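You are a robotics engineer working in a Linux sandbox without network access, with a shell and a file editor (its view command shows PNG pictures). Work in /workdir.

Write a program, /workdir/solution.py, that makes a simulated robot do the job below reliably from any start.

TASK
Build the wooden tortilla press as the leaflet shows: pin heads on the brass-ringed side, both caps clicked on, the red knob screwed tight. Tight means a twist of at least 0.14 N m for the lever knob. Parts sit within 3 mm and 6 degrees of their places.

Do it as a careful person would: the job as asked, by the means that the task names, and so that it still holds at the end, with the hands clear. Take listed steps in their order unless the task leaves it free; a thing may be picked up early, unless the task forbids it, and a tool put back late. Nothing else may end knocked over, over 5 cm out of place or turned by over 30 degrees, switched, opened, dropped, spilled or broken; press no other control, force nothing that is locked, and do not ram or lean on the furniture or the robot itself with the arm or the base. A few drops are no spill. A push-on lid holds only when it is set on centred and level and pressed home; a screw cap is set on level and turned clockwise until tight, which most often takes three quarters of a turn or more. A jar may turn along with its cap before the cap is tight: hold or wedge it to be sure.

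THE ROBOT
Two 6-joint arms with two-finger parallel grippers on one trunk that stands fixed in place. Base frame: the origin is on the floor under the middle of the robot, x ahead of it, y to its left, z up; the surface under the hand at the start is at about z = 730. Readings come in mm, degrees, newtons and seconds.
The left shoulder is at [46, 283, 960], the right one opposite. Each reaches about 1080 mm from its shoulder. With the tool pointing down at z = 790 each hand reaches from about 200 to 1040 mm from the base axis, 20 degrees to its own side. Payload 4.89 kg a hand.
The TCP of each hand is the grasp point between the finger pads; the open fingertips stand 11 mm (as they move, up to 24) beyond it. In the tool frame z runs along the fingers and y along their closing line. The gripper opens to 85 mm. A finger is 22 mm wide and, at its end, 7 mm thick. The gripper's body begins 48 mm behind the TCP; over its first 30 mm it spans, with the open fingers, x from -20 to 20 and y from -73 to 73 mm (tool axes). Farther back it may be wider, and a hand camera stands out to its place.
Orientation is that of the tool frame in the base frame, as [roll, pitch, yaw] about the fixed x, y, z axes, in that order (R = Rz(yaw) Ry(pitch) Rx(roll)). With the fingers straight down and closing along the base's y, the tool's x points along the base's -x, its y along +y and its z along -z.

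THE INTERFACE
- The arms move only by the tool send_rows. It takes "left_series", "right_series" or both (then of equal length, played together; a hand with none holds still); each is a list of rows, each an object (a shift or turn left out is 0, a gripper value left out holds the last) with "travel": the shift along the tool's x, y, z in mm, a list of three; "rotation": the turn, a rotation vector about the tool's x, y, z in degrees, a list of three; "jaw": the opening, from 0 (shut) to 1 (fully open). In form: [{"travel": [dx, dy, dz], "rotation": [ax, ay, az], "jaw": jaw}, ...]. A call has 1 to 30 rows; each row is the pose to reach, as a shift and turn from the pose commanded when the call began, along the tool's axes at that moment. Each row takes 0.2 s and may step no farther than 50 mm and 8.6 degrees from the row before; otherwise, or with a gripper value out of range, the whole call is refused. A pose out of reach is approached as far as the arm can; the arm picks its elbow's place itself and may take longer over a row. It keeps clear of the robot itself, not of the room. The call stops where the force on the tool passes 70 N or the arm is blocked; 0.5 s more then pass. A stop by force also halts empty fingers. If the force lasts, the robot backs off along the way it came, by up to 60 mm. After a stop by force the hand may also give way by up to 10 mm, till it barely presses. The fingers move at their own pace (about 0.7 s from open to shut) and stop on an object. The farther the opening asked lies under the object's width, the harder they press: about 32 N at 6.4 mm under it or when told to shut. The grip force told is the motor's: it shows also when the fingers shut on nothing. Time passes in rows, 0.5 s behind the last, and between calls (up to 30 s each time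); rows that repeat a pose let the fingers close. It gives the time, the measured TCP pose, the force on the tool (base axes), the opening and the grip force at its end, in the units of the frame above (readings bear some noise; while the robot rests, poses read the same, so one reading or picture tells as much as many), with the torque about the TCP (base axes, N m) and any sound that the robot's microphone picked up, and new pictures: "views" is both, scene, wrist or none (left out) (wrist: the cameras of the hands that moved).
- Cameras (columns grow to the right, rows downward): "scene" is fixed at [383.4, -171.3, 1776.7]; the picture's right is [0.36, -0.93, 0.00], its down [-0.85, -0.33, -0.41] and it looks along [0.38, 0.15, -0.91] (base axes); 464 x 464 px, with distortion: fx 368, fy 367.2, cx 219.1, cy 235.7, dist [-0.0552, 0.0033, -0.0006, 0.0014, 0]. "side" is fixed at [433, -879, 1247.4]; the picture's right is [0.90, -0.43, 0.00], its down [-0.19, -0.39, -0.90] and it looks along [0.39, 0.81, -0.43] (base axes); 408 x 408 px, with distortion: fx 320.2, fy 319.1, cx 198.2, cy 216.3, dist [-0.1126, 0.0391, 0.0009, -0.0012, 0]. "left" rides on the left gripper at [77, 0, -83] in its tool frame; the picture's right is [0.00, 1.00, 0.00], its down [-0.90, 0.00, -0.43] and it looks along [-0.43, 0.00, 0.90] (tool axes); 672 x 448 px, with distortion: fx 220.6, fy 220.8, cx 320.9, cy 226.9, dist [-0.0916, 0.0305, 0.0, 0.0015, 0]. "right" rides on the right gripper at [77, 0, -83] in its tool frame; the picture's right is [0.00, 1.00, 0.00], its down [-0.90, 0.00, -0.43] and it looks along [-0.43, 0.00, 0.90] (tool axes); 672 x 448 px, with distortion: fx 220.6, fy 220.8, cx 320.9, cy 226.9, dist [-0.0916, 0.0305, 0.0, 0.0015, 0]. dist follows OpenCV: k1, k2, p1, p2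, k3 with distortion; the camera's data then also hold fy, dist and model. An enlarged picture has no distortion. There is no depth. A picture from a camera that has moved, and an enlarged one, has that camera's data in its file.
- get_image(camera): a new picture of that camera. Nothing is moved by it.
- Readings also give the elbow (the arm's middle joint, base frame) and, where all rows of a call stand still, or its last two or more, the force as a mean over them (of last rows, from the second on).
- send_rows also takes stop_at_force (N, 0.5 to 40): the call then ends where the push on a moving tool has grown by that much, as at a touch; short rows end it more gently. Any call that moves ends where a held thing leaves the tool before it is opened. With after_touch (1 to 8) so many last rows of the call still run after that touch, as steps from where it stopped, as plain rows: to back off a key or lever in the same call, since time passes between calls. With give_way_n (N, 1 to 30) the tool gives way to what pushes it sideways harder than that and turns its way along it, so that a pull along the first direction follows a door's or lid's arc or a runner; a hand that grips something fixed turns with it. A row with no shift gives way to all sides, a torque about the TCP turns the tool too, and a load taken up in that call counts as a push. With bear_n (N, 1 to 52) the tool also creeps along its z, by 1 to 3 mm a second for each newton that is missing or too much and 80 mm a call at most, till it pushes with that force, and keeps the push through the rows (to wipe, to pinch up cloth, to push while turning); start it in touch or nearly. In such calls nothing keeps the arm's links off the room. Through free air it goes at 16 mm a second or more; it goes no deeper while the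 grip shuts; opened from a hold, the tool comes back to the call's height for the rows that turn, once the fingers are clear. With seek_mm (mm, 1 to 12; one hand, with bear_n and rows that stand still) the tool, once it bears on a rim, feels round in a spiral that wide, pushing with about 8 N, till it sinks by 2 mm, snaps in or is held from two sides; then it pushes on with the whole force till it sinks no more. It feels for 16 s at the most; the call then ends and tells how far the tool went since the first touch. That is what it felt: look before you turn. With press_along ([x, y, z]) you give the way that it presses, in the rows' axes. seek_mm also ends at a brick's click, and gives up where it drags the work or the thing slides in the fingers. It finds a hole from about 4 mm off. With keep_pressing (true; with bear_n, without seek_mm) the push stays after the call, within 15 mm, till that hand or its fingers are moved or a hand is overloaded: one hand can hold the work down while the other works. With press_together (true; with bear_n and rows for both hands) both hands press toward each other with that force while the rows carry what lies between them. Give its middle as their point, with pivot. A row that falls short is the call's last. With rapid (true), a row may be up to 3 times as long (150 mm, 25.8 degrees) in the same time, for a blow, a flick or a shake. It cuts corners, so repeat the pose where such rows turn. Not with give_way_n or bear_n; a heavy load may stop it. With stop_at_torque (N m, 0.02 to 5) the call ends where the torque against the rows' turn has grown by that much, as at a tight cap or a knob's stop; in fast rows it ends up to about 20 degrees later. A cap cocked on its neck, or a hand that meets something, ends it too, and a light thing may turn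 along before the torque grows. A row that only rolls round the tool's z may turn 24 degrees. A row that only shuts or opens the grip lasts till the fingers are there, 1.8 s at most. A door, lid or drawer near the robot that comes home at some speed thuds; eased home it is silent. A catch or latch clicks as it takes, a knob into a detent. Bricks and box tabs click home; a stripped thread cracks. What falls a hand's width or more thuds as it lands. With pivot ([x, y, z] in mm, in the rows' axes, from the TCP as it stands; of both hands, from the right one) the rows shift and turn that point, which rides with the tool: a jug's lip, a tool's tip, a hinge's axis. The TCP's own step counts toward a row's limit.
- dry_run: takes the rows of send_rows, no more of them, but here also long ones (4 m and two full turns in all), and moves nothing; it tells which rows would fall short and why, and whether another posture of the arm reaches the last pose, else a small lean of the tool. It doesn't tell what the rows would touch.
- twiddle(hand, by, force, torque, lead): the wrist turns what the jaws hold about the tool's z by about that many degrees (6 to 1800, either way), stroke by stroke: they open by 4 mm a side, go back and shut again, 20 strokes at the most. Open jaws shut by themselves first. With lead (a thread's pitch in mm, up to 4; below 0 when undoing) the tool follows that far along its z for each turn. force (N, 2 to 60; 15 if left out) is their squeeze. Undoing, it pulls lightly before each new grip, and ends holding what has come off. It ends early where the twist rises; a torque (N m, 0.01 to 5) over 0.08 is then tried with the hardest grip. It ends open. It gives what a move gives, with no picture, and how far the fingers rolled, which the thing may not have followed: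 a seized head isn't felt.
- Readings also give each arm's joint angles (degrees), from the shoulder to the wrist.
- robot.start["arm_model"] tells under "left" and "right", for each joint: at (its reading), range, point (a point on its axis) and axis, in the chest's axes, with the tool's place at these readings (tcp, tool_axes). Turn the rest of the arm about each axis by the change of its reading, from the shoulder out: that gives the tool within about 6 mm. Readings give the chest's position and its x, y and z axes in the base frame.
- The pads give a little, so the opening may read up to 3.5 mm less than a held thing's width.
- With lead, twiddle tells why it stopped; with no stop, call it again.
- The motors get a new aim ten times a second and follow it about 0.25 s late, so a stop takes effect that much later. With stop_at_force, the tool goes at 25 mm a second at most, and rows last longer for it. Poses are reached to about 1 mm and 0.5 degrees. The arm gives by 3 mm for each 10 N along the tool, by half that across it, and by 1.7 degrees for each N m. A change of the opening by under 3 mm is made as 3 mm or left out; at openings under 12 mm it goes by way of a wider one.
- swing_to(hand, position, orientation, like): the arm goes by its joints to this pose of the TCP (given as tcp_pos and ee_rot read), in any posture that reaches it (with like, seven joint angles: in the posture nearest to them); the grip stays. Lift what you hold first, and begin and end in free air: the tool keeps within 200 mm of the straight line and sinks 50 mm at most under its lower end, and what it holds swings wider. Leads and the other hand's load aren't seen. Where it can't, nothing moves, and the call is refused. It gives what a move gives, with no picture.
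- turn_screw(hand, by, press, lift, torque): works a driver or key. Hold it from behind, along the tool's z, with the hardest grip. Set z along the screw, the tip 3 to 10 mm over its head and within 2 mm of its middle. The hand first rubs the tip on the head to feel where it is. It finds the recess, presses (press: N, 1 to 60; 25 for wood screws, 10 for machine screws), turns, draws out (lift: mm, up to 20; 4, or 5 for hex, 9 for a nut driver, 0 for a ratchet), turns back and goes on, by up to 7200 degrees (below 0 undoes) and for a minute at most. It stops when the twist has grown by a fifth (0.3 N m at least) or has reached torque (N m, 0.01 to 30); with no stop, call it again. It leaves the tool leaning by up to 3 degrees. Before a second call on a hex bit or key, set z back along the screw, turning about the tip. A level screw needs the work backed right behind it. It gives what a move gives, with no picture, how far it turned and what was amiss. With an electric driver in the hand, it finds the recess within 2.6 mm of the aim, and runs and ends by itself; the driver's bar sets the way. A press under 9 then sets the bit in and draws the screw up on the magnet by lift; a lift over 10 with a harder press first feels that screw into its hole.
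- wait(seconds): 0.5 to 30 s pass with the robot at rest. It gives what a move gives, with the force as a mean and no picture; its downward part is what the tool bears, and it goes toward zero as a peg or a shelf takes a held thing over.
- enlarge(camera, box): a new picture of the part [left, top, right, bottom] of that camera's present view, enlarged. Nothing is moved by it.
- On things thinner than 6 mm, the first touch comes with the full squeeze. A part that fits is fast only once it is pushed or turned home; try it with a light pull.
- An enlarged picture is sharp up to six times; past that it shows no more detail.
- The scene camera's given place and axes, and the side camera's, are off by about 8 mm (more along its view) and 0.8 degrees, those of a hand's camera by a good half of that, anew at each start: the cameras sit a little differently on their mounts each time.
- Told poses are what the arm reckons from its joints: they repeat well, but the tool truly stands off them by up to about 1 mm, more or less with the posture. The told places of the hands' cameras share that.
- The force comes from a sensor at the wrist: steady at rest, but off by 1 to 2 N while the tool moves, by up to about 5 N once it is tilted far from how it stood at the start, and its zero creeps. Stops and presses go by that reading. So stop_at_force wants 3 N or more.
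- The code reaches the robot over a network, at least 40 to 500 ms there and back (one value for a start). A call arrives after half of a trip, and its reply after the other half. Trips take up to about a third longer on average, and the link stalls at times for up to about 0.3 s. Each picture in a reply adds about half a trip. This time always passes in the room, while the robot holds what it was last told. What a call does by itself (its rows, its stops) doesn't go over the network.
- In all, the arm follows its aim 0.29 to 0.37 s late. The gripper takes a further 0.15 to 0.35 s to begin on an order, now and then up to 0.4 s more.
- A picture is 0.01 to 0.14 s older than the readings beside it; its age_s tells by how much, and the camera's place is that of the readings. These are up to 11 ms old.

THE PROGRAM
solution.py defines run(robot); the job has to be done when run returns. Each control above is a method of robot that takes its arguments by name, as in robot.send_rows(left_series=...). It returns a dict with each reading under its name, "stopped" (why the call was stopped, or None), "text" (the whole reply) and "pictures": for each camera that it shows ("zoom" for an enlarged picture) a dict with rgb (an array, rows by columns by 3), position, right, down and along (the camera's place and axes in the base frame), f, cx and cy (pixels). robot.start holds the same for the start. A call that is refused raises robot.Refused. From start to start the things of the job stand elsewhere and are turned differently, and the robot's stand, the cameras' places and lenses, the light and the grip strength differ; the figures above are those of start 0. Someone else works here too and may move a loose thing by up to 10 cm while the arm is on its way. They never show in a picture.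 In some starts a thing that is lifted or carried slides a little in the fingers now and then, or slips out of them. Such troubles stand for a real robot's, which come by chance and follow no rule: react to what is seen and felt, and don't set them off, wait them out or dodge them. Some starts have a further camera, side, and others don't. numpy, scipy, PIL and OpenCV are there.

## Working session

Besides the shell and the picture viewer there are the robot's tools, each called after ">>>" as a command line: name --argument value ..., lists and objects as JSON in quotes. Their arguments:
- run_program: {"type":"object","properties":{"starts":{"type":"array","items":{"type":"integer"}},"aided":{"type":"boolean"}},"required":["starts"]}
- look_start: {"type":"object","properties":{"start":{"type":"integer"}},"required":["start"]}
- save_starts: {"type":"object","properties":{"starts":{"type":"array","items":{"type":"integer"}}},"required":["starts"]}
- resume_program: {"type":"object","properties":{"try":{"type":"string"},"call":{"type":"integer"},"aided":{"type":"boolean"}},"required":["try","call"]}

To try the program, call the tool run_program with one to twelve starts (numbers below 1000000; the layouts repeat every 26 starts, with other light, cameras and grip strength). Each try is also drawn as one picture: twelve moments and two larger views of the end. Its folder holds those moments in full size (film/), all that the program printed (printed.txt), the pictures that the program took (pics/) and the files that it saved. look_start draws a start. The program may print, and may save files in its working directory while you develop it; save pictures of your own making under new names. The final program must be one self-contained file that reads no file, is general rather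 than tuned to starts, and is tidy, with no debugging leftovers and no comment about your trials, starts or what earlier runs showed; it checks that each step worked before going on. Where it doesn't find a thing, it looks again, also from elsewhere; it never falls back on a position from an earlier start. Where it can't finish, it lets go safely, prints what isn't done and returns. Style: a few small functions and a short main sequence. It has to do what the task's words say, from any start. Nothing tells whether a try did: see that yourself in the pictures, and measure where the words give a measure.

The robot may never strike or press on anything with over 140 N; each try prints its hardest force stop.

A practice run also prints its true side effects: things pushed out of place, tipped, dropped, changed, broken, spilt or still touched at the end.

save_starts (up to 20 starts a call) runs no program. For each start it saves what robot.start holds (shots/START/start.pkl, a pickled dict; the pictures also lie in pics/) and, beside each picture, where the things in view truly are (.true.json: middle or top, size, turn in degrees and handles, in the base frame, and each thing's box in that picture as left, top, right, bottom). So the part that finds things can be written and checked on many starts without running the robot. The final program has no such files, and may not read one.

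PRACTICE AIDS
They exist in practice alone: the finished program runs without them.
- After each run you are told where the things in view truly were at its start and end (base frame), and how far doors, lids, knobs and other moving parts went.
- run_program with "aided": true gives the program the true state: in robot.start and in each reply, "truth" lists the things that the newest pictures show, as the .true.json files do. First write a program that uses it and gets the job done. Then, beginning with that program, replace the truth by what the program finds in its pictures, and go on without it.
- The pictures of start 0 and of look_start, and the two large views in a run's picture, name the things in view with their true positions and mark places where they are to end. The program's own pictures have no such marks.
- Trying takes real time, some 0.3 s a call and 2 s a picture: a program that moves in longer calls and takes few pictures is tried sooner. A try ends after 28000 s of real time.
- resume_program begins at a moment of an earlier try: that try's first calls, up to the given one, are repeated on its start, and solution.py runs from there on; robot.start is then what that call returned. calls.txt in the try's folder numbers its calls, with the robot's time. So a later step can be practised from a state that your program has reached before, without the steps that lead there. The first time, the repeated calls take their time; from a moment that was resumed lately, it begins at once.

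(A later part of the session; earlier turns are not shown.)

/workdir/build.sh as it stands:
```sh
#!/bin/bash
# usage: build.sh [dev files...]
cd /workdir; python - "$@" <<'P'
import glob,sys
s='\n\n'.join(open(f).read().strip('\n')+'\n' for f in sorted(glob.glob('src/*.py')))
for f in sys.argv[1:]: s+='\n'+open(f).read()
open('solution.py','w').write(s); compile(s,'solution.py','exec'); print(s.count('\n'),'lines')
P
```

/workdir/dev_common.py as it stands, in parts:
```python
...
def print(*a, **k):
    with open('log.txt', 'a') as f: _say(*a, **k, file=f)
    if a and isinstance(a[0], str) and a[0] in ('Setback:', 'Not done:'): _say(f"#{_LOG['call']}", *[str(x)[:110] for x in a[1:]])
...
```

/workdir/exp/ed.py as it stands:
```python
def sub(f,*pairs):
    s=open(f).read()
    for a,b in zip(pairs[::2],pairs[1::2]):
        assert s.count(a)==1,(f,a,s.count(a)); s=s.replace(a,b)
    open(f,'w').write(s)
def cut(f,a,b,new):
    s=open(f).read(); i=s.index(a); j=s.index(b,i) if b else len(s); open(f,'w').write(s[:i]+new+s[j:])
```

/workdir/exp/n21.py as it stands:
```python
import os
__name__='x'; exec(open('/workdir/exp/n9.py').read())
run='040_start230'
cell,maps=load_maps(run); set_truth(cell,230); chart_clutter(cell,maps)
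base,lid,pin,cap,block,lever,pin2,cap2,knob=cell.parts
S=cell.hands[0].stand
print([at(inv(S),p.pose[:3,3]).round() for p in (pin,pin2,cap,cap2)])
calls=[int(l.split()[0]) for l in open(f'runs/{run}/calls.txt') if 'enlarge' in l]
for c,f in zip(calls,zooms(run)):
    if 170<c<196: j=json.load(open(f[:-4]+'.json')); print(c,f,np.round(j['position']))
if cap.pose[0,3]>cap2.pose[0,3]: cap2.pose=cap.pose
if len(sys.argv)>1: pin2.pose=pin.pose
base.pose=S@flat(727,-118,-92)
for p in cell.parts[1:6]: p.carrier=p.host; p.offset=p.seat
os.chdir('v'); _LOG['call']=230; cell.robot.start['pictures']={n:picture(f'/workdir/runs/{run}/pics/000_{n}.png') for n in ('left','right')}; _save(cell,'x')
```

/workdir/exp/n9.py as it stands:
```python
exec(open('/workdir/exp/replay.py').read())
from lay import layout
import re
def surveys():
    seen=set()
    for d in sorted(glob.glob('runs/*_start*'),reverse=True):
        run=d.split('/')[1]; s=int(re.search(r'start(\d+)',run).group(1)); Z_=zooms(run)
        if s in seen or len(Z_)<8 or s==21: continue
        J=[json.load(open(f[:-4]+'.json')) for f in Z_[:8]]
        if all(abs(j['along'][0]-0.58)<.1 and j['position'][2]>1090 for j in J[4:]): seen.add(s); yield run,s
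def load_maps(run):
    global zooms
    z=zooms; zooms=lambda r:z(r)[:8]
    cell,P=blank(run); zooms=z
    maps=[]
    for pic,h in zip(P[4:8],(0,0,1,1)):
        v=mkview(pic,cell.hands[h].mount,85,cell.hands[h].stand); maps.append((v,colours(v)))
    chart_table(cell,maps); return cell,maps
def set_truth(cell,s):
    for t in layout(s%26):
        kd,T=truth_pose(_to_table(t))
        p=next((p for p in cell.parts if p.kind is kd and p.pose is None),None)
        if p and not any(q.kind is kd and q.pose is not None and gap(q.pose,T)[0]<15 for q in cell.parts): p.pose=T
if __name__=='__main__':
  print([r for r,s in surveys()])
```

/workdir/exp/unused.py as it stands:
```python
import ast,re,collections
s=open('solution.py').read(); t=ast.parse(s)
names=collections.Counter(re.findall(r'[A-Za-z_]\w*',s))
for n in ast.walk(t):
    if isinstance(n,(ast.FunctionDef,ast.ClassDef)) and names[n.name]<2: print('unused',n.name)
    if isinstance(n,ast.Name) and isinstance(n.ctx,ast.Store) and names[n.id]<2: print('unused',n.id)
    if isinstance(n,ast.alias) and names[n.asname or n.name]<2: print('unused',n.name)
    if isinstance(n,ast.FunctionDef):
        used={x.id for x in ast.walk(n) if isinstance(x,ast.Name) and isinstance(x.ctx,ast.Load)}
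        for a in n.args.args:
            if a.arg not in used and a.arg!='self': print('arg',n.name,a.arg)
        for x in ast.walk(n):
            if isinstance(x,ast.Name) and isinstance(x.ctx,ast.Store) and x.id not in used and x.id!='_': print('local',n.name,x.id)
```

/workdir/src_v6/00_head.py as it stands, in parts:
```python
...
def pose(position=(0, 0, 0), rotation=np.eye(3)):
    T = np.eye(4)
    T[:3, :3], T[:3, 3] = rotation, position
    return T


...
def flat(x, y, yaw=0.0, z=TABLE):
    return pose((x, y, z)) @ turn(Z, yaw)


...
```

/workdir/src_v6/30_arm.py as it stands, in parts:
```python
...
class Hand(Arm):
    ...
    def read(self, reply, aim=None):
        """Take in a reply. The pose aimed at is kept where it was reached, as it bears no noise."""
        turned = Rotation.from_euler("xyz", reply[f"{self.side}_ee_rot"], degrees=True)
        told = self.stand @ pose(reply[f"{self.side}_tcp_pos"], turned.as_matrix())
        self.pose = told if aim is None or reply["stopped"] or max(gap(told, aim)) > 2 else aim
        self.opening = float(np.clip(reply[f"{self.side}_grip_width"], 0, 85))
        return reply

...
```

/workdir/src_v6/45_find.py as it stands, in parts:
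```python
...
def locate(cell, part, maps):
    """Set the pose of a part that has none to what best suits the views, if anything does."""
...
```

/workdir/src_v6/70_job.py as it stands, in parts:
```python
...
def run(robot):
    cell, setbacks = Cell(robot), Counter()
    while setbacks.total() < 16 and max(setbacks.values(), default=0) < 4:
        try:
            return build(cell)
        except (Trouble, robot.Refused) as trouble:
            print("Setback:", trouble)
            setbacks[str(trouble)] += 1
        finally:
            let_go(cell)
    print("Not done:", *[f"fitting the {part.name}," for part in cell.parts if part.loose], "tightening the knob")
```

View /workdir/runs/041_start230/o002.png

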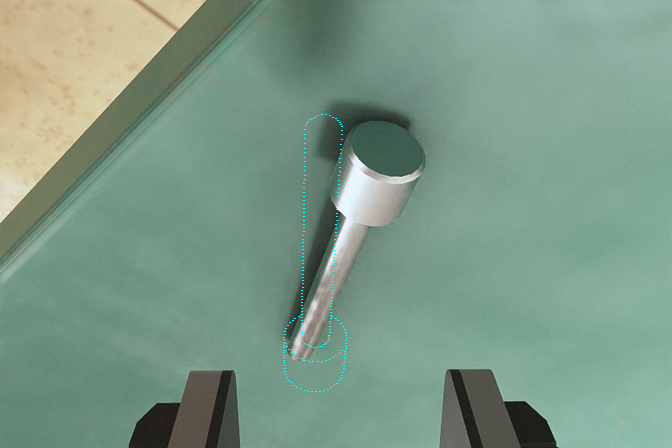

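```bash
cd /workdir; export OMP_NUM_THREADS=1 OPENBLAS_NUM_THREADS=1; ./build.sh; python - <<'E'
exec(open('exp/ed.py').read())
sub('exp/n21.py',"if len(sys.argv)>1: pin2.pose=pin.pose","pin.pose=pin2.pose=None; locate(cell,pin,maps); locate(cell,pin2,maps); pin2.pose=min((pin.pose,pin2.pose),key=lambda T:T[0,3]); print(pin2.pose.round(2))","flat(727,-118,-92)","flat(717,-113,-93)")
E
python exp/n21.py | tail -5; ./build.sh dev_common.py exp/m7.py
```

```text
1665 lines
[[ -0.04  -0.85  -0.52  48.21]
 [  0.06  -0.52   0.85 256.78]
 [ -1.    -0.     0.07 739.  ]
 [  0.     0.     0.     1.  ]]
== checkpoint x call 230
1831 lines
```

>>> resume_program --try "040_start230" --call 155 --aided true

```text
start 230: the program ran to its end; ended at 499 s after 43 calls; force stops 0; side effects: none; picture: runs/042_start230/film.png
truly, at the start (base frame, mm): press base middle [835.0, -116.0, 790.0], turned -81.0 degrees; press lid middle [902.0, 176.0, 759.0], turned 36.0 degrees; pressure block middle [724.0, -274.0, 737.0], turned 23.0 degrees; press lever middle [859.0, -435.0, 749.0], turned -74.0 degrees; hinge pin middle [671.0, 184.0, 737.0], turned 44.0 degrees; hinge pin middle [732.0, 219.0, 737.0], turned 13.0 degrees; lever knob middle [842.0, -263.0, 745.0], turned 36.0 degrees; pin cap middle [973.0, -279.0, 738.0], turned 70.0 degrees; pin cap middle [686.0, -383.0, 738.0], turned -55.0 degrees; domino box middle [400.0, -730.0, 775.0], turned 4.0 degrees
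truly, at the end (base frame, mm): press base middle [716.0, -115.0, 790.0], turned -93.0 degrees; press lid middle [735.0, -116.0, 787.0], turned -93.0 degrees; pressure block middle [716.0, -115.0, 813.0], turned 87.0 degrees; press lever middle [733.0, -116.0, 839.0], turned -93.0 degrees; hinge pin middle [612.0, -107.0, 832.0], turned -4.0 degrees; hinge pin middle [821.0, -118.0, 792.0], turned -3.0 degrees; lever knob middle [842.0, -263.0, 745.0], turned 36.0 degrees; pin cap middle [973.0, -279.0, 738.0], turned 70.0 degrees; pin cap middle [819.0, -161.0, 792.0], turned -3.0 degrees; domino box middle [400.0, -730.0, 775.0], turned 4.0 degrees; domino middle [397.0, -835.0, 754.0], turned -116.0 degrees; domino middle [441.0, -853.0, 754.0], turned -174.0 degrees; domino middle [583.0, -833.0, 754.0], turned -143.0 degrees
[]
```

```bash
cd /workdir; d=$(ls runs | tail -1); cut -c1-330 runs/$d/log.txt | sed 's/  */ /g' | grep -v "^ fit" | sed 's/the force on the tool.*as far along as the tool got/touch/'
```

```text
>> #0 inspect
 measured base true-believed [ 1.6 -0.1 0.5] t0 /0
 lies lid [0.84 0.01 0.51] true [0.95 0.05]
 lies lever [0.43 0.28 0.2 ] true [ 0.21 -0.88]
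>> #4 true_up lever
>> #4 take [left cost 2.8 grip 0.0 to [ 9.51 -23.93 831.4 ]] lever pin
 measured lever pin true-believed [-0.1 -0.5 0.3] t94 /86
 #10 send_rows {'stop_at_force': 8} l p[647.1 227.5 757.9] F[-0.5 -0.4 1.4] T[ 0.16 -0.03 0.06] w34.0 
>> #12 aim left 
 held lever pin true-believed [-0.7 -0.8 0.1] t90 -> [-0.2 -0.6 -0.6] t90 base [ 1.6 -0.6 1.1] t0
 believed axis heading 86.34 pitch -0.06 in grip [-0.53 0.12 -0.23 0.68 0.28 -0.02] base yaw -92.79 | true {'centre': [12.1, 40.9, 831.0], 'size': [18.0, 18.0, 91.0], 'yaw': np.float64(-4.25), 'tilt': 90, 'foot_top_z': [820.0, 842.0]} -92.25
 held lever pin true-believed [ 0.3 -0.9 -0.2] t90 -> [ 0.3 -0.9 -0.3] t90 base [ 0.1 -1. -0.6] t0
 believed axis heading 87.5 pitch -0.15 in grip [-0.54 0.09 -0.26 0.75 0.38 -0.04] base yaw -92.3 | true {'centre': [13.1, 39.9, 833.0], 'size': [18.0, 18.0, 91.0], 'yaw': np.float64(-3.25), 'tilt': 90, 'foot_top_z': [822.0, 844.0]} -92.25
 #20 send_rows {'stop_at_force': 5} l p[615.5 -28.6 850.7] F[-0.7 -0.6 0.3] T[ 0.17 -0.05 0.01] w17.6 stopped in row 30 (left hand): touch
>> #22 aim left 
 held lever pin true-believed [ 0.3 -0.9 -0.4] t90 -> [ 0.3 -0.8 -0.4] t90 base [-0.2 -2.1 -0.7] t0
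 believed axis heading 88.42 pitch -0.07 in grip [-0.52 0.09 -0.37 0.76 0.56 -0.05] base yaw -91.77 | true {'centre': [13.1, 40.9, 833.0], 'size': [18.0, 18.0, 91.0], 'yaw': np.float64(-2.25), 'tilt': 90, 'foot_top_z': [822.0, 844.0]} -92.25
 held lever pin true-believed [-0.1 -0.8 -0.3] t90 -> [-0.1 -0.8 -0.3] t90 base [-0.1 -2.6 -0.5] t0
 believed axis heading 88.38 pitch -0.09 in grip [-0.52 0.06 -0.39 0.78 0.6 -0.07] base yaw -91.32 | true {'centre': [12.1, 39.9, 833.0], 'size': [18.0, 18.0, 91.0], 'yaw': np.float64(-2.25), 'tilt': 90, 'foot_top_z': [822.0, 844.0]} -92.25
 #30 send_rows {'stop_at_force': 5} l p[614.4 -28.5 849.7] F[ 0. -1. 0.3] T[ 0.2 -0.06 0.07] w17.3 stopped in row 30 (left hand): touch
>> #32 aim left 
 held lever pin true-believed [-0.4 -0.9 -0. ] t89 -> [-0.5 -1. -0.5] t89 base [-1.3 -4. -0.6] t0
 believed axis heading 89.17 pitch -0.26 in grip [-0.72 0.05 -0.25 0.6 1.12 -0.05] base yaw -91.01 | true {'centre': [11.1, 40.9, 833.0], 'size': [18.0, 18.0, 91.0], 'yaw': np.float64(-3.25), 'tilt': 89, 'foot_top_z': [822.0, 845.0]} -92.25
 held lever pin true-believed [-0.6 -0.7 -0.4] t89 -> [-0.5 -0.7 -0.5] t89 base [-1.3 -3.7 -0.6] t0
 believed axis heading 89.18 pitch -0.46 in grip [-0.76 0.09 -0.23 0.6 1.32 -0.06] base yaw -90.98 | true {'centre': [11.1, 38.9, 833.0], 'size': [18.0, 18.0, 91.0], 'yaw': np.float64(-3.25), 'tilt': 89, 'foot_top_z': [822.0, 844.0]} -92.25
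 #40 send_rows {'stop_at_force': 5} l p[613.9 -35.9 851.8] F[-1.7 0.3 0.3] T[ 0.13 -0.08 -0.04] w17.3 
 #41 send_rows {'stop_at_force': 5} l p[613.4 -55.4 851.9] F[-2. -0.4 0.3] T[ 0.15 -0.05 -0.06] w17.3 stopped in row 8 (left hand): touch
```

```bash
cd /workdir; export OMP_NUM_THREADS=1 OPENBLAS_NUM_THREADS=1; sed -i 's/setbacks.total() < 16 and max(setbacks.values(), default=0) < 4/setbacks.total() < 30 and max(setbacks.values(), default=0) < 7/' src/70_job.py; ./build.sh; awk 'length>120' solution.py; python exp/unused.py; grep -c _LOG solution.py; diff <(cat src_v6/*.py) <(cat src/*.py); (python exp/t2.py 1 3 > v/f1.txt 2>&1 & python exp/t2.py 1 12 > v/f2.txt 2>&1; wait); cat v/f1.txt v/f2.txt; cp -r src src_v7
```

```text
1665 lines
0
1010a1011,1012
>     if part.kind is LEVER and mm > 3:  # its long edges outweigh its ends, so these get a pass of their own
>         support = adjust(sights, part, part.pose @ pose(part.shape.centre), (0.3, 1.5 * mm, 0.3, 0.05, 0.05, 0.05))
1057c1059
<     """How well a close look bears out a stud on the lever at this pose."""
---
>     """How well a close look bears out a stud on the lever at this pose; a half where that place is hidden."""
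1059a1062,1063
>     if not view.shows(around(stud, 1), [view.gripper]).all():
>         return 0.5
1063,1067c1067,1072
< def shows_bore(view, cap):
<     """Whether the upper end of a standing cap is darker in the middle than at the rim."""
<     top, ring = at(cap.pose, cap.shape.centre) + 8.5 * Z, circle(0, Z, 1)[:, 0]
<     middle, rim = (np.median(sample(view.logs, view.pixels(top + radius * ring)[None])) for radius in (1.5, 6.3))
<     return rim - middle > 0.6
---
> def wrong_end(view, cap):
>     """Whether the camera faces the other end of a cap than it should; the open end is dark in the middle."""
>     facing = unit(at(inv(cap.pose), view.camera[:3, 3]) - cap.shape.centre)[2]
>     end, ring = cap.shape.centre * (1 + np.sign(facing)), circle(0, Z, 1)[:, 0]
>     middle, rim = (np.median(sample(view.logs, view.pixels(at(cap.pose, end + r * ring))[None])) for r in (1.5, 6.3))
>     return abs(facing) > 0.5 and (rim - middle > 0.45) == (facing > 0)
1071,1072c1076,1077
<     """Correct which way round a cap stands or a lever lies, as their outlines hardly tell."""
<     if part.kind is CAP and abs(part.pose[2, 2]) > 0.99 and shows_bore(view, part) == (part.pose[2, 2] > 0):
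---
>     """Correct which way round a cap or a lever lies, as their outlines hardly tell."""
>     if part.kind is CAP and wrong_end(view, part):
1638c1643
<     while setbacks.total() < 16 and max(setbacks.values(), default=0) < 4:
---
>     while setbacks.total() < 30 and max(setbacks.values(), default=0) < 7:
3 site[125. -83.]0 base:r0 lid:l2 pin:l3 cap:r3 block:r4 lever:r4 pin:l3 moved[105. 318.] pin:l3 cap:r3 knob:r1 knob:r1 sim 430 cpu 8
12 site[172.  -8.]12 base:r0 lid:l6 pin:r3 moved[ 38. 140.] pin:r3 cap:r6 cap:l3 block:r2 lever:r2 pin:l3 pin:r3 cap:r5 cap:l3 knob:r0 knob:l0 sim 547 cpu 52
```

>>> run_program --starts '[312,314,316,318,322,324,325,327,329,332,333,335]'

```text
start 312: the program ran to its end; ended at 724 s after 256 calls; force stops 0; side effects: none; picture: runs/043_start312/film.png
truly, at the start (base frame, mm): press base middle [831.0, -42.0, 790.0], turned -94.0 degrees; press lid middle [900.0, 192.0, 759.0], turned 139.0 degrees; pressure block middle [863.0, -262.0, 737.0], turned 148.0 degrees; press lever middle [873.0, -376.0, 749.0], turned -82.0 degrees; hinge pin middle [662.0, 221.0, 737.0], turned 7.0 degrees; hinge pin middle [709.0, 185.0, 737.0], turned 14.0 degrees; lever knob middle [789.0, -217.0, 745.0], turned -44.0 degrees; pin cap middle [743.0, 105.0, 738.0], turned 86.0 degrees; pin cap middle [713.0, -165.0, 738.0], turned 142.0 degrees
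truly, at the end (base frame, mm): press base middle [711.0, -47.0, 790.0], turned -106.0 degrees; press lid middle [729.0, -52.0, 787.0], turned -106.0 degrees; pressure block middle [711.0, -46.0, 813.0], turned 74.0 degrees; press lever middle [726.0, -52.0, 839.0], turned -106.0 degrees; hinge pin middle [812.0, -74.0, 792.0], turned -16.0 degrees; hinge pin middle [610.0, -15.0, 832.0], turned -17.0 degrees; lever knob middle [837.0, -85.0, 862.0], turned 73.0 degrees; pin cap middle [598.0, -56.0, 832.0], turned -16.0 degrees; pin cap middle [800.0, -116.0, 792.0], turned -16.0 degrees; domino box middle [400.0, -730.0, 775.0], turned 4.0 degrees; domino middle [397.0, -835.0, 754.0], turned -116.0 degrees; domino middle [441.0, -853.0, 754.0], turned -174.0 degrees; domino middle [583.0, -833.0, 754.0], turned -143.0 degrees

start 314: the program ran to its end; ended at 1191 s after 403 calls; force stops 0; side effects: none; picture: runs/043_start314/film.png
truly, at the start (base frame, mm): press base middle [833.0, -83.0, 790.0], turned 72.0 degrees; press lid middle [931.0, 176.0, 759.0], turned 7.0 degrees; pressure block middle [715.0, -316.0, 737.0], turned 143.0 degrees; press lever middle [823.0, -471.0, 749.0], turned -77.0 degrees; hinge pin middle [710.0, 98.0, 737.0], turned 8.0 degrees; hinge pin middle [794.0, 220.0, 737.0], turned 37.0 degrees; lever knob middle [885.0, -309.0, 745.0], turned 32.0 degrees; pin cap middle [945.0, -262.0, 738.0], turned 25.0 degrees; pin cap middle [1001.0, -316.0, 738.0], turned -98.0 degrees
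truly, at the end (base frame, mm): press base middle [828.0, -85.0, 790.0], turned 96.0 degrees; press lid middle [809.0, -87.0, 787.0], turned 96.0 degrees; pressure block middle [828.0, -85.0, 813.0], turned 96.0 degrees; press lever middle [811.0, -87.0, 839.0], turned 96.0 degrees; hinge pin middle [932.0, -77.0, 832.0], turned -174.0 degrees; hinge pin middle [724.0, -98.0, 792.0], turned -174.0 degrees; lever knob middle [696.0, -99.0, 862.0], turned -83.0 degrees; pin cap middle [719.0, -55.0, 792.0], turned -174.0 degrees; pin cap middle [928.0, -34.0, 832.0], turned 6.0 degrees; domino box middle [450.0, -730.0, 775.0], turned 4.0 degrees; domino middle [447.0, -835.0, 754.0], turned -116.0 degrees; domino middle [491.0, -853.0, 754.0], turned -174.0 degrees
Setback: the lid finds nothing to rest on

start 316: the program ran to its end; ended at 950 s after 347 calls; force stops 0; side effects: none; picture: runs/043_start316/film.png
truly, at the start (base frame, mm): press base middle [826.0, -52.0, 790.0], turned 79.0 degrees; press lid middle [971.0, 153.0, 759.0], turned -92.0 degrees; pressure block middle [721.0, -402.0, 737.0], turned -102.0 degrees; press lever middle [1004.0, -157.0, 749.0], turned 179.0 degrees; hinge pin middle [713.0, 132.0, 737.0], turned -7.0 degrees; hinge pin middle [829.0, 247.0, 737.0], turned 23.0 degrees; lever knob middle [826.0, -293.0, 745.0], turned 34.0 degrees; pin cap middle [780.0, -199.0, 738.0], turned -164.0 degrees; pin cap middle [956.0, -228.0, 738.0], turned 30.0 degrees
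truly, at the end (base frame, mm): press base middle [828.0, -48.0, 790.0], turned 79.0 degrees; press lid middle [810.0, -44.0, 787.0], turned 80.0 degrees; pressure block middle [829.0, -47.0, 813.0], turned -101.0 degrees; press lever middle [812.0, -44.0, 839.0], turned 79.0 degrees; hinge pin middle [724.0, -31.0, 792.0], turned 169.0 degrees; hinge pin middle [930.0, -70.0, 833.0], turned -10.0 degrees; lever knob middle [698.0, -22.0, 862.0], turned -137.0 degrees; pin cap middle [732.0, 11.0, 792.0], turned 169.0 degrees; pin cap middle [938.0, -28.0, 833.0], turned -10.0 degrees; domino box middle [450.0, -730.0, 775.0], turned 4.0 degrees; domino middle [447.0, -835.0, 754.0], turned -116.0 degrees; domino middle [491.0, -853.0, 754.0], turned -174.0 degrees

start 318: the program ran to its end; ended at 1059 s after 361 calls; force stops 0; side effects: none; picture: runs/043_start318/film.png
truly, at the start (base frame, mm): press base middle [841.0, -168.0, 790.0], turned 85.0 degrees; press lid middle [965.0, 88.0, 759.0], turned -96.0 degrees; pressure block middle [857.0, -348.0, 737.0], turned 99.0 degrees; press lever middle [916.0, -488.0, 749.0], turned 102.0 degrees; hinge pin middle [721.0, 0.0, 737.0], turned 42.0 degrees; hinge pin middle [778.0, 117.0, 737.0], turned 11.0 degrees; lever knob middle [991.0, -336.0, 745.0], turned -35.0 degrees; pin cap middle [711.0, -388.0, 738.0], turned -128.0 degrees; pin cap middle [875.0, -46.0, 738.0], turned -76.0 degrees
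truly, at the end (base frame, mm): press base middle [821.0, -167.0, 790.0], turned 96.0 degrees; press lid middle [802.0, -169.0, 787.0], turned 96.0 degrees; pressure block middle [821.0, -168.0, 813.0], turned 96.0 degrees; press lever middle [804.0, -168.0, 839.0], turned 96.0 degrees; hinge pin middle [925.0, -158.0, 832.0], turned -175.0 degrees; hinge pin middle [717.0, -180.0, 792.0], turned -174.0 degrees; lever knob middle [689.0, -180.0, 862.0], turned 113.0 degrees; pin cap middle [712.0, -137.0, 792.0], turned 6.0 degrees; pin cap middle [921.0, -115.0, 832.0], turned -174.0 degrees; domino box middle [450.0, -830.0, 775.0], turned 4.0 degrees
Setback: the lid has something in the way of the fingers

start 322: the program ran to its end; ended at 719 s after 251 calls; force stops 0; side effects: none; picture: runs/043_start322/film.png
truly, at the start (base frame, mm): press base middle [796.0, -166.0, 790.0], turned -98.0 degrees; press lid middle [889.0, 171.0, 759.0], turned 1.0 degrees; pressure block middle [880.0, -311.0, 737.0], turned 88.0 degrees; press lever middle [793.0, -447.0, 749.0], turned -89.0 degrees; hinge pin middle [684.0, 43.0, 737.0], turned 21.0 degrees; hinge pin middle [737.0, 174.0, 737.0], turned 42.0 degrees; lever knob middle [801.0, -553.0, 745.0], turned 175.0 degrees; pin cap middle [736.0, -14.0, 738.0], turned 27.0 degrees; pin cap middle [793.0, -322.0, 738.0], turned -42.0 degrees
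truly, at the end (base frame, mm): press base middle [718.0, -196.0, 790.0], turned -86.0 degrees; press lid middle [737.0, -194.0, 787.0], turned -86.0 degrees; pressure block middle [718.0, -195.0, 813.0], turned 94.0 degrees; press lever middle [734.0, -194.0, 839.0], turned -86.0 degrees; hinge pin middle [613.0, -201.0, 832.0], turned 4.0 degrees; hinge pin middle [823.0, -186.0, 792.0], turned 4.0 degrees; lever knob middle [850.0, -185.0, 862.0], turned 50.0 degrees; pin cap middle [826.0, -229.0, 792.0], turned 4.0 degrees; pin cap middle [616.0, -244.0, 832.0], turned -176.0 degrees; domino box middle [400.0, -780.0, 775.0], turned 4.0 degrees

start 324: the program ran to its end; ended at 1072 s after 404 calls; force stops 0; side effects: none; picture: runs/043_start324/film.png
truly, at the start (base frame, mm): press base middle [862.0, -127.0, 790.0], turned 105.0 degrees; press lid middle [899.0, 135.0, 759.0], turned -89.0 degrees; pressure block middle [719.0, -306.0, 737.0], turned -147.0 degrees; press lever middle [857.0, -472.0, 749.0], turned -50.0 degrees; hinge pin middle [663.0, 85.0, 737.0], turned 37.0 degrees; hinge pin middle [726.0, 95.0, 737.0], turned 3.0 degrees; lever knob middle [673.0, -400.0, 745.0], turned -129.0 degrees; pin cap middle [866.0, -333.0, 738.0], turned -80.0 degrees; pin cap middle [819.0, -346.0, 738.0], turned 86.0 degrees
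truly, at the end (base frame, mm): press base middle [732.0, -97.0, 790.0], turned 92.0 degrees; press lid middle [714.0, -97.0, 787.0], turned 92.0 degrees; pressure block middle [733.0, -97.0, 813.0], turned -88.0 degrees; press lever middle [716.0, -97.0, 839.0], turned 92.0 degrees; hinge pin middle [837.0, -95.0, 832.0], turned -178.0 degrees; hinge pin middle [628.0, -103.0, 792.0], turned -178.0 degrees; lever knob middle [600.0, -101.0, 862.0], turned -5.0 degrees; pin cap middle [626.0, -60.0, 792.0], turned -179.0 degrees; pin cap middle [835.0, -52.0, 832.0], turned -178.0 degrees; domino box middle [400.0, -780.0, 775.0], turned 4.0 degrees
Setback: the lid cap slipped out of the fingers

start 325: the program ran to its end; ended at 1396 s after 486 calls; force stops 0; side effects: none; picture: runs/043_start325/film.png
truly, at the start (base frame, mm): press base middle [874.0, -210.0, 790.0], turned 68.0 degrees; press lid middle [943.0, 130.0, 759.0], turned 82.0 degrees; pressure block middle [780.0, -20.0, 737.0], turned 29.0 degrees; press lever middle [896.0, -529.0, 749.0], turned -102.0 degrees; hinge pin middle [715.0, 160.0, 737.0], turned -3.0 degrees; hinge pin middle [790.0, 108.0, 737.0], turned 17.0 degrees; lever knob middle [686.0, -95.0, 745.0], turned -52.0 degrees; pin cap middle [1000.0, -363.0, 738.0], turned 145.0 degrees; pin cap middle [814.0, -404.0, 738.0], turned 133.0 degrees
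truly, at the end (base frame, mm): press base middle [815.0, -208.0, 790.0], turned 103.0 degrees; press lid middle [796.0, -212.0, 787.0], turned 103.0 degrees; pressure block middle [814.0, -208.0, 813.0], turned 102.0 degrees; press lever middle [798.0, -211.0, 839.0], turned 102.0 degrees; hinge pin middle [713.0, -233.0, 792.0], turned -167.0 degrees; hinge pin middle [917.0, -187.0, 833.0], turned -167.0 degrees; lever knob middle [684.0, -235.0, 862.0], turned 133.0 degrees; pin cap middle [907.0, -145.0, 833.0], turned -167.0 degrees; pin cap middle [703.0, -191.0, 792.0], turned -167.0 degrees; domino box middle [450.0, -780.0, 775.0], turned 4.0 degrees
Setback: the lid finds nothing to rest on
Setback: the lever cap is not where it was

start 327: the program ran to its end; ended at 805 s after 255 calls; force stops 0; side effects: none; picture: runs/043_start327/film.png
truly, at the start (base frame, mm): press base middle [821.0, -58.0, 790.0], turned -81.0 degrees; press lid middle [890.0, 202.0, 759.0], turned 5.0 degrees; pressure block middle [775.0, -219.0, 737.0], turned 83.0 degrees; press lever middle [794.0, -367.0, 749.0], turned 44.0 degrees; hinge pin middle [687.0, 228.0, 737.0], turned 4.0 degrees; hinge pin middle [762.0, 132.0, 737.0], turned 12.0 degrees; lever knob middle [957.0, -337.0, 745.0], turned 171.0 degrees; pin cap middle [983.0, -255.0, 738.0], turned -1.0 degrees; pin cap middle [942.0, -199.0, 738.0], turned -38.0 degrees
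truly, at the end (base frame, mm): press base middle [721.0, -26.0, 790.0], turned -117.0 degrees; press lid middle [738.0, -33.0, 787.0], turned -117.0 degrees; pressure block middle [722.0, -25.0, 813.0], turned 63.0 degrees; press lever middle [735.0, -33.0, 839.0], turned -116.0 degrees; hinge pin middle [628.0, 24.0, 832.0], turned -27.0 degrees; hinge pin middle [816.0, -71.0, 792.0], turned -27.0 degrees; lever knob middle [839.0, -84.0, 862.0], turned -42.0 degrees; pin cap middle [609.0, -15.0, 832.0], turned 153.0 degrees; pin cap middle [797.0, -109.0, 792.0], turned 153.0 degrees; domino box middle [400.0, -730.0, 775.0], turned 4.0 degrees; domino middle [397.0, -835.0, 754.0], turned -116.0 degrees; domino middle [441.0, -853.0, 754.0], turned -174.0 degrees; domino middle [583.0, -833.0, 754.0], turned -143.0 degrees

start 329: the program ran to its end; ended at 1002 s after 321 calls; force stops 0; side effects: none; picture: runs/043_start329/film.png
truly, at the start (base frame, mm): press base middle [822.0, -116.0, 790.0], turned 85.0 degrees; press lid middle [946.0, 169.0, 759.0], turned 21.0 degrees; pressure block middle [940.0, -508.0, 737.0], turned 40.0 degrees; press lever middle [815.0, -378.0, 749.0], turned -87.0 degrees; hinge pin middle [730.0, 121.0, 737.0], turned 4.0 degrees; hinge pin middle [775.0, 238.0, 737.0], turned 9.0 degrees; lever knob middle [772.0, -260.0, 745.0], turned -66.0 degrees; pin cap middle [907.0, -315.0, 738.0], turned -70.0 degrees; pin cap middle [1033.0, -223.0, 738.0], turned -38.0 degrees; domino box middle [450.0, -730.0, 775.0], turned 4.0 degrees; domino middle [633.0, -833.0, 754.0], turned -143.0 degrees
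truly, at the end (base frame, mm): press base middle [823.0, -114.0, 790.0], turned 85.0 degrees; press lid middle [804.0, -112.0, 787.0], turned 84.0 degrees; pressure block middle [823.0, -115.0, 813.0], turned 85.0 degrees; press lever middle [806.0, -112.0, 839.0], turned 85.0 degrees; hinge pin middle [927.0, -126.0, 832.0], turned 116.0 degrees; hinge pin middle [718.0, -107.0, 792.0], turned 175.0 degrees; lever knob middle [691.0, -103.0, 862.0], turned -133.0 degrees; pin cap middle [722.0, -64.0, 792.0], turned 175.0 degrees; pin cap middle [931.0, -83.0, 833.0], turned -5.0 degrees; domino box middle [450.0, -730.0, 775.0], turned 4.0 degrees; domino middle [447.0, -835.0, 754.0], turned -116.0 degrees; domino middle [491.0, -853.0, 754.0], turned -174.0 degrees

start 332: the program ran to its end; ended at 1058 s after 354 calls; force stops 0; side effects: none; picture: runs/043_start332/film.png
truly, at the start (base frame, mm): press base middle [861.0, -2.0, 790.0], turned 82.0 degrees; press lid middle [868.0, 271.0, 759.0], turned -2.0 degrees; pressure block middle [768.0, -239.0, 737.0], turned 60.0 degrees; press lever middle [829.0, -425.0, 749.0], turned -114.0 degrees; hinge pin middle [697.0, 123.0, 737.0], turned 15.0 degrees; hinge pin middle [752.0, 221.0, 737.0], turned 11.0 degrees; lever knob middle [669.0, -161.0, 745.0], turned 121.0 degrees; pin cap middle [808.0, -301.0, 738.0], turned -101.0 degrees; pin cap middle [833.0, -219.0, 738.0], turned 178.0 degrees
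truly, at the end (base frame, mm): press base middle [841.0, -28.0, 790.0], turned 94.0 degrees; press lid middle [822.0, -28.0, 787.0], turned 95.0 degrees; pressure block middle [841.0, -27.0, 813.0], turned 95.0 degrees; press lever middle [824.0, -28.0, 839.0], turned 94.0 degrees; hinge pin middle [736.0, -38.0, 792.0], turned -176.0 degrees; hinge pin middle [945.0, -23.0, 832.0], turned 5.0 degrees; lever knob middle [709.0, -37.0, 862.0], turned -160.0 degrees; pin cap middle [942.0, 20.0, 832.0], turned -175.0 degrees; pin cap middle [733.0, 5.0, 792.0], turned 4.0 degrees; domino box middle [400.0, -730.0, 775.0], turned 4.0 degrees; domino middle [397.0, -835.0, 754.0], turned -116.0 degrees; domino middle [441.0, -853.0, 754.0], turned -174.0 degrees; domino middle [583.0, -833.0, 754.0], turned -143.0 degrees

start 333: the program ran to its end; ended at 883 s after 280 calls; force stops 0; side effects: none; picture: runs/043_start333/film.png
truly, at the start (base frame, mm): press base middle [571.0, -543.0, 790.0], turned -131.0 degrees; press lid middle [851.0, -408.0, 759.0], turned 143.0 degrees; pressure block middle [400.0, -596.0, 737.0], turned 157.0 degrees; press lever middle [384.0, -847.0, 749.0], turned 165.0 degrees; hinge pin middle [690.0, -263.0, 737.0], turned -16.0 degrees; hinge pin middle [602.0, -340.0, 737.0], turned -65.0 degrees; lever knob middle [493.0, -662.0, 745.0], turned -11.0 degrees; pin cap middle [416.0, -465.0, 738.0], turned 134.0 degrees; pin cap middle [292.0, -629.0, 738.0], turned -48.0 degrees; tortilla press leaflet middle [610.0, -932.0, 863.0], turned -133.0 degrees
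truly, at the end (base frame, mm): press base middle [579.0, -424.0, 790.0], turned -82.0 degrees; press lid middle [598.0, -421.0, 787.0], turned -82.0 degrees; pressure block middle [579.0, -423.0, 813.0], turned -82.0 degrees; press lever middle [595.0, -423.0, 839.0], turned -82.0 degrees; hinge pin middle [475.0, -436.0, 832.0], turned 8.0 degrees; hinge pin middle [683.0, -407.0, 792.0], turned 8.0 degrees; lever knob middle [710.0, -407.0, 862.0], turned 147.0 degrees; pin cap middle [481.0, -479.0, 832.0], turned 8.0 degrees; pin cap middle [689.0, -450.0, 792.0], turned 8.0 degrees; tortilla press leaflet middle [610.0, -932.0, 863.0], turned -133.0 degrees

start 335: the program ran to its end; ended at 1079 s after 397 calls; force stops 0; side effects: none; picture: runs/043_start335/film.png
truly, at the start (base frame, mm): press base middle [810.0, -101.0, 790.0], turned -95.0 degrees; press lid middle [888.0, 146.0, 759.0], turned 113.0 degrees; pressure block middle [777.0, -249.0, 737.0], turned -146.0 degrees; press lever middle [885.0, -467.0, 749.0], turned 130.0 degrees; hinge pin middle [688.0, 248.0, 737.0], turned 2.0 degrees; hinge pin middle [710.0, 126.0, 737.0], turned 23.0 degrees; lever knob middle [709.0, 33.0, 745.0], turned 173.0 degrees; pin cap middle [639.0, -199.0, 738.0], turned 45.0 degrees; pin cap middle [676.0, -327.0, 738.0], turned 175.0 degrees
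truly, at the end (base frame, mm): press base middle [731.0, -105.0, 790.0], turned -106.0 degrees; press lid middle [749.0, -110.0, 787.0], turned -106.0 degrees; pressure block middle [730.0, -105.0, 813.0], turned 74.0 degrees; press lever middle [746.0, -109.0, 839.0], turned -106.0 degrees; hinge pin middle [630.0, -74.0, 832.0], turned -16.0 degrees; hinge pin middle [832.0, -131.0, 792.0], turned -16.0 degrees; lever knob middle [858.0, -141.0, 862.0], turned -118.0 degrees; pin cap middle [618.0, -115.0, 832.0], turned 164.0 degrees; pin cap middle [821.0, -173.0, 792.0], turned 164.0 degrees; domino box middle [400.0, -730.0, 775.0], turned 4.0 degrees; domino middle [397.0, -835.0, 754.0], turned -116.0 degrees; domino middle [441.0, -853.0, 754.0], turned -174.0 degrees; domino middle [583.0, -833.0, 754.0], turned -143.0 degrees
Setback: the lid cap slipped out of the fingers
Setback: the block is not where it was
Setback: the knob has shifted in the fingers
```

```bash
cd /workdir && ls && wc -l solution.py && python -m py_compile solution.py && echo compiled && diff -rq src src_v7; ls -d */043* 043* 2>/dev/null | head -20; cat exp/chk.py; head -30 v/ends.txt; grep -nE "open\(|pickle|truth|imwrite|\.save\(" solution.py
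```

```text
build.sh
dev_common.py
exp
fuzz.sh
lg.sh
mont.py
o020.png
pics
runs
shots
solution.py
src
src_v1
src_v2
src_v3
src_v4
src_v5
src_v6
src_v7
start0
v
1665 solution.py
compiled
runs/043_start312
runs/043_start314
runs/043_start316
runs/043_start318
runs/043_start322
runs/043_start324
runs/043_start325
runs/043_start327
runs/043_start329
runs/043_start332
runs/043_start333
runs/043_start335
import numpy as np,sys
# start: base x y yaw | lid x y z yaw | block x y z yaw | lever x y z yaw | pin x y z | pin x y z | knob x y z | cap x y z | cap x y z
for l in open(sys.argv[1]):
    s,r=l.split(':'); P=[np.array(p.split(),float) for p in r.split('|')]; b=P[0]; a=np.radians(b[2]); R=np.array([[np.cos(a),np.sin(a)],[-np.sin(a),np.cos(a)]])
    loc=lambda p:np.r_[R@(p[:2]-b[:2]),p[2]]
    want=[[(0,19,787.3)],[(0,0,813)],[(0,15.9,839)],[(-2.7,105,792),(-2.7,-105,832)]]; want+=[want[3],[(0,132,862)],[(40.5,105,792),(40.5,-105,832)]]; want+=[want[-1]]
    d=[min(np.linalg.norm(loc(p)-w) for w in W) for p,W in zip(P[1:],want)]
    y=[abs((p[3]-b[2]+m/2)%m-m/2) for p,m in zip(P[1:4],(360,180,360))]
    print(s,'mm',np.round(d,1),'deg',y and np.array(y))
101: 730 -102 -106|749 -107 787 -106|730 -101 813 -106|746 -107 839 -106|630 -71 832|832 -129 792|857 -139 862|618 -112 832|820 -170 792
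102: 734 -200 -79|752 -196 787 -79|733 -200 813 -79|750 -197 839 -79|836 -177 792|631 -218 832|864 -175 862|844 -220 792|639 -260 832
103: 732 -93 -109|750 -99 787 -109|731 -93 813 71|747 -99 839 -109|832 -124 792|633 -57 832|857 -136 862|620 -98 833|818 -164 792
125: 525 -452 -94|544 -454 787 -94|525 -452 813 -94|541 -454 839 -94|421 -442 832|630 -457 792|657 -463 862|418 -485 832|627 -500 792
119: 723 -91 -93|742 -92 787 -93|723 -90 813 87|740 -93 839 -93|619 -84 832|828 -94 792|855 -100 862|826 -137 792|617 -127 832
120: 744 -109 -125|760 -120 787 -126|744 -108 813 -126|756 -119 839 -126|831 -168 792|660 -46 832|851 -187 862|806 -203 792|635 -81 832
208: 713 -16 -118|729 -25 787 -118|712 -16 813 62|727 -24 839 -118|621 35 832|807 -63 792|829 -78 862|787 -101 792|601 -3 832
209: 743 -69 -129|758 -82 787 -130|743 -69 813 51|754 -80 839 -130|825 -134 792|664 0 832|844 -153 862|798 -168 792|636 -33 833
210: 831 -80 94|812 -81 787 94|831 -80 813 93|814 -81 839 94|935 -75 832|726 -89 792|698 -88 862|723 -46 792|932 -32 833
211: 728 -178 -86|747 -177 787 -86|728 -179 813 94|745 -176 839 -85|624 -184 832|833 -168 792|860 -166 862|836 -212 792|627 -227 832
212: 826 -50 79|808 -46 787 79|827 -50 813 -101|811 -46 839 79|723 -32 792|929 -72 832|697 -24 862|731 10 792|937 -30 832
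213: 725 -142 -84|743 -140 787 -85|724 -141 813 95|741 -140 839 -84|620 -149 832|829 -129 792|856 -128 862|833 -172 792|624 -192 832
214: 820 -169 96|801 -171 787 97|821 -168 813 96|804 -170 839 97|716 -182 792|924 -159 832|688 -183 862|711 -140 792|919 -116 833
215: 718 -138 -79|736 -135 787 -79|718 -138 813 -78|734 -135 839 -79|820 -115 792|614 -157 832|847 -112 862|828 -158 792|623 -199 832
```

```bash
cd /workdir && ls runs/043_start335 runs/043_start335/film && for d in runs/043_*; do echo "== $d"; tail -n 12 $d/printed.txt | cut -c1-200; done
```

```text
runs/043_start335:
calls.txt
film
film.png
pics
printed.txt
solution.py

runs/043_start335/film:
00_0s.png
01_17s.png
02_89s.png
03_117s.png
04_181s.png
05_230s.png
06_336s.png
07_422s.png
08_584s.png
09_728s.png
10_1003s.png
11_1079s.png
== runs/043_start312
== runs/043_start314
Setback: the lid finds nothing to rest on
== runs/043_start316
== runs/043_start318
Setback: the lid has something in the way of the fingers
== runs/043_start322
== runs/043_start324
Setback: the lid cap slipped out of the fingers
== runs/043_start325
Setback: the lid finds nothing to rest on
Setback: the lever cap is not where it was
== runs/043_start327
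== runs/043_start329
== runs/043_start332
== runs/043_start333
== runs/043_start335
Setback: the lid cap slipped out of the fingers
Setback: the block is not where it was
Setback: the knob has shifted in the fingers
```

```bash
cd /workdir && for d in runs/043_*; do cmp -s $d/solution.py solution.py && echo "same $d" || echo "DIFF $d"; done; for d in runs/043_*; do echo "== $d"; grep -i twiddle $d/calls.txt | tail -n 2 | cut -c1-260; done
```

```text
same runs/043_start312
same runs/043_start314
same runs/043_start316
same runs/043_start318
same runs/043_start322
same runs/043_start324
same runs/043_start325
same runs/043_start327
same runs/043_start329
same runs/043_start332
same runs/043_start333
same runs/043_start335
== runs/043_start312
247 666.7 s twiddle
249 707.3 s twiddle
== runs/043_start314
393 1131.8 s twiddle
395 1172.5 s twiddle
== runs/043_start316
334 880.3 s twiddle
336 921.4 s twiddle
== runs/043_start318
352 1001.9 s twiddle
354 1042.6 s twiddle
== runs/043_start322
242 664.1 s twiddle
244 704.1 s twiddle
== runs/043_start324
393 1003.7 s twiddle
395 1053.2 s twiddle
== runs/043_start325
465 1322.5 s twiddle
467 1363.3 s twiddle
== runs/043_start327
246 745.8 s twiddle
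248 786.3 s twiddle
== runs/043_start329
312 944.5 s twiddle
314 985.4 s twiddle
== runs/043_start332
341 974.5 s twiddle
343 1025.6 s twiddle
== runs/043_start333
271 825.4 s twiddle
273 867.1 s twiddle
== runs/043_start335
376 1002.9 s twiddle
378 1044.7 s twiddle
```

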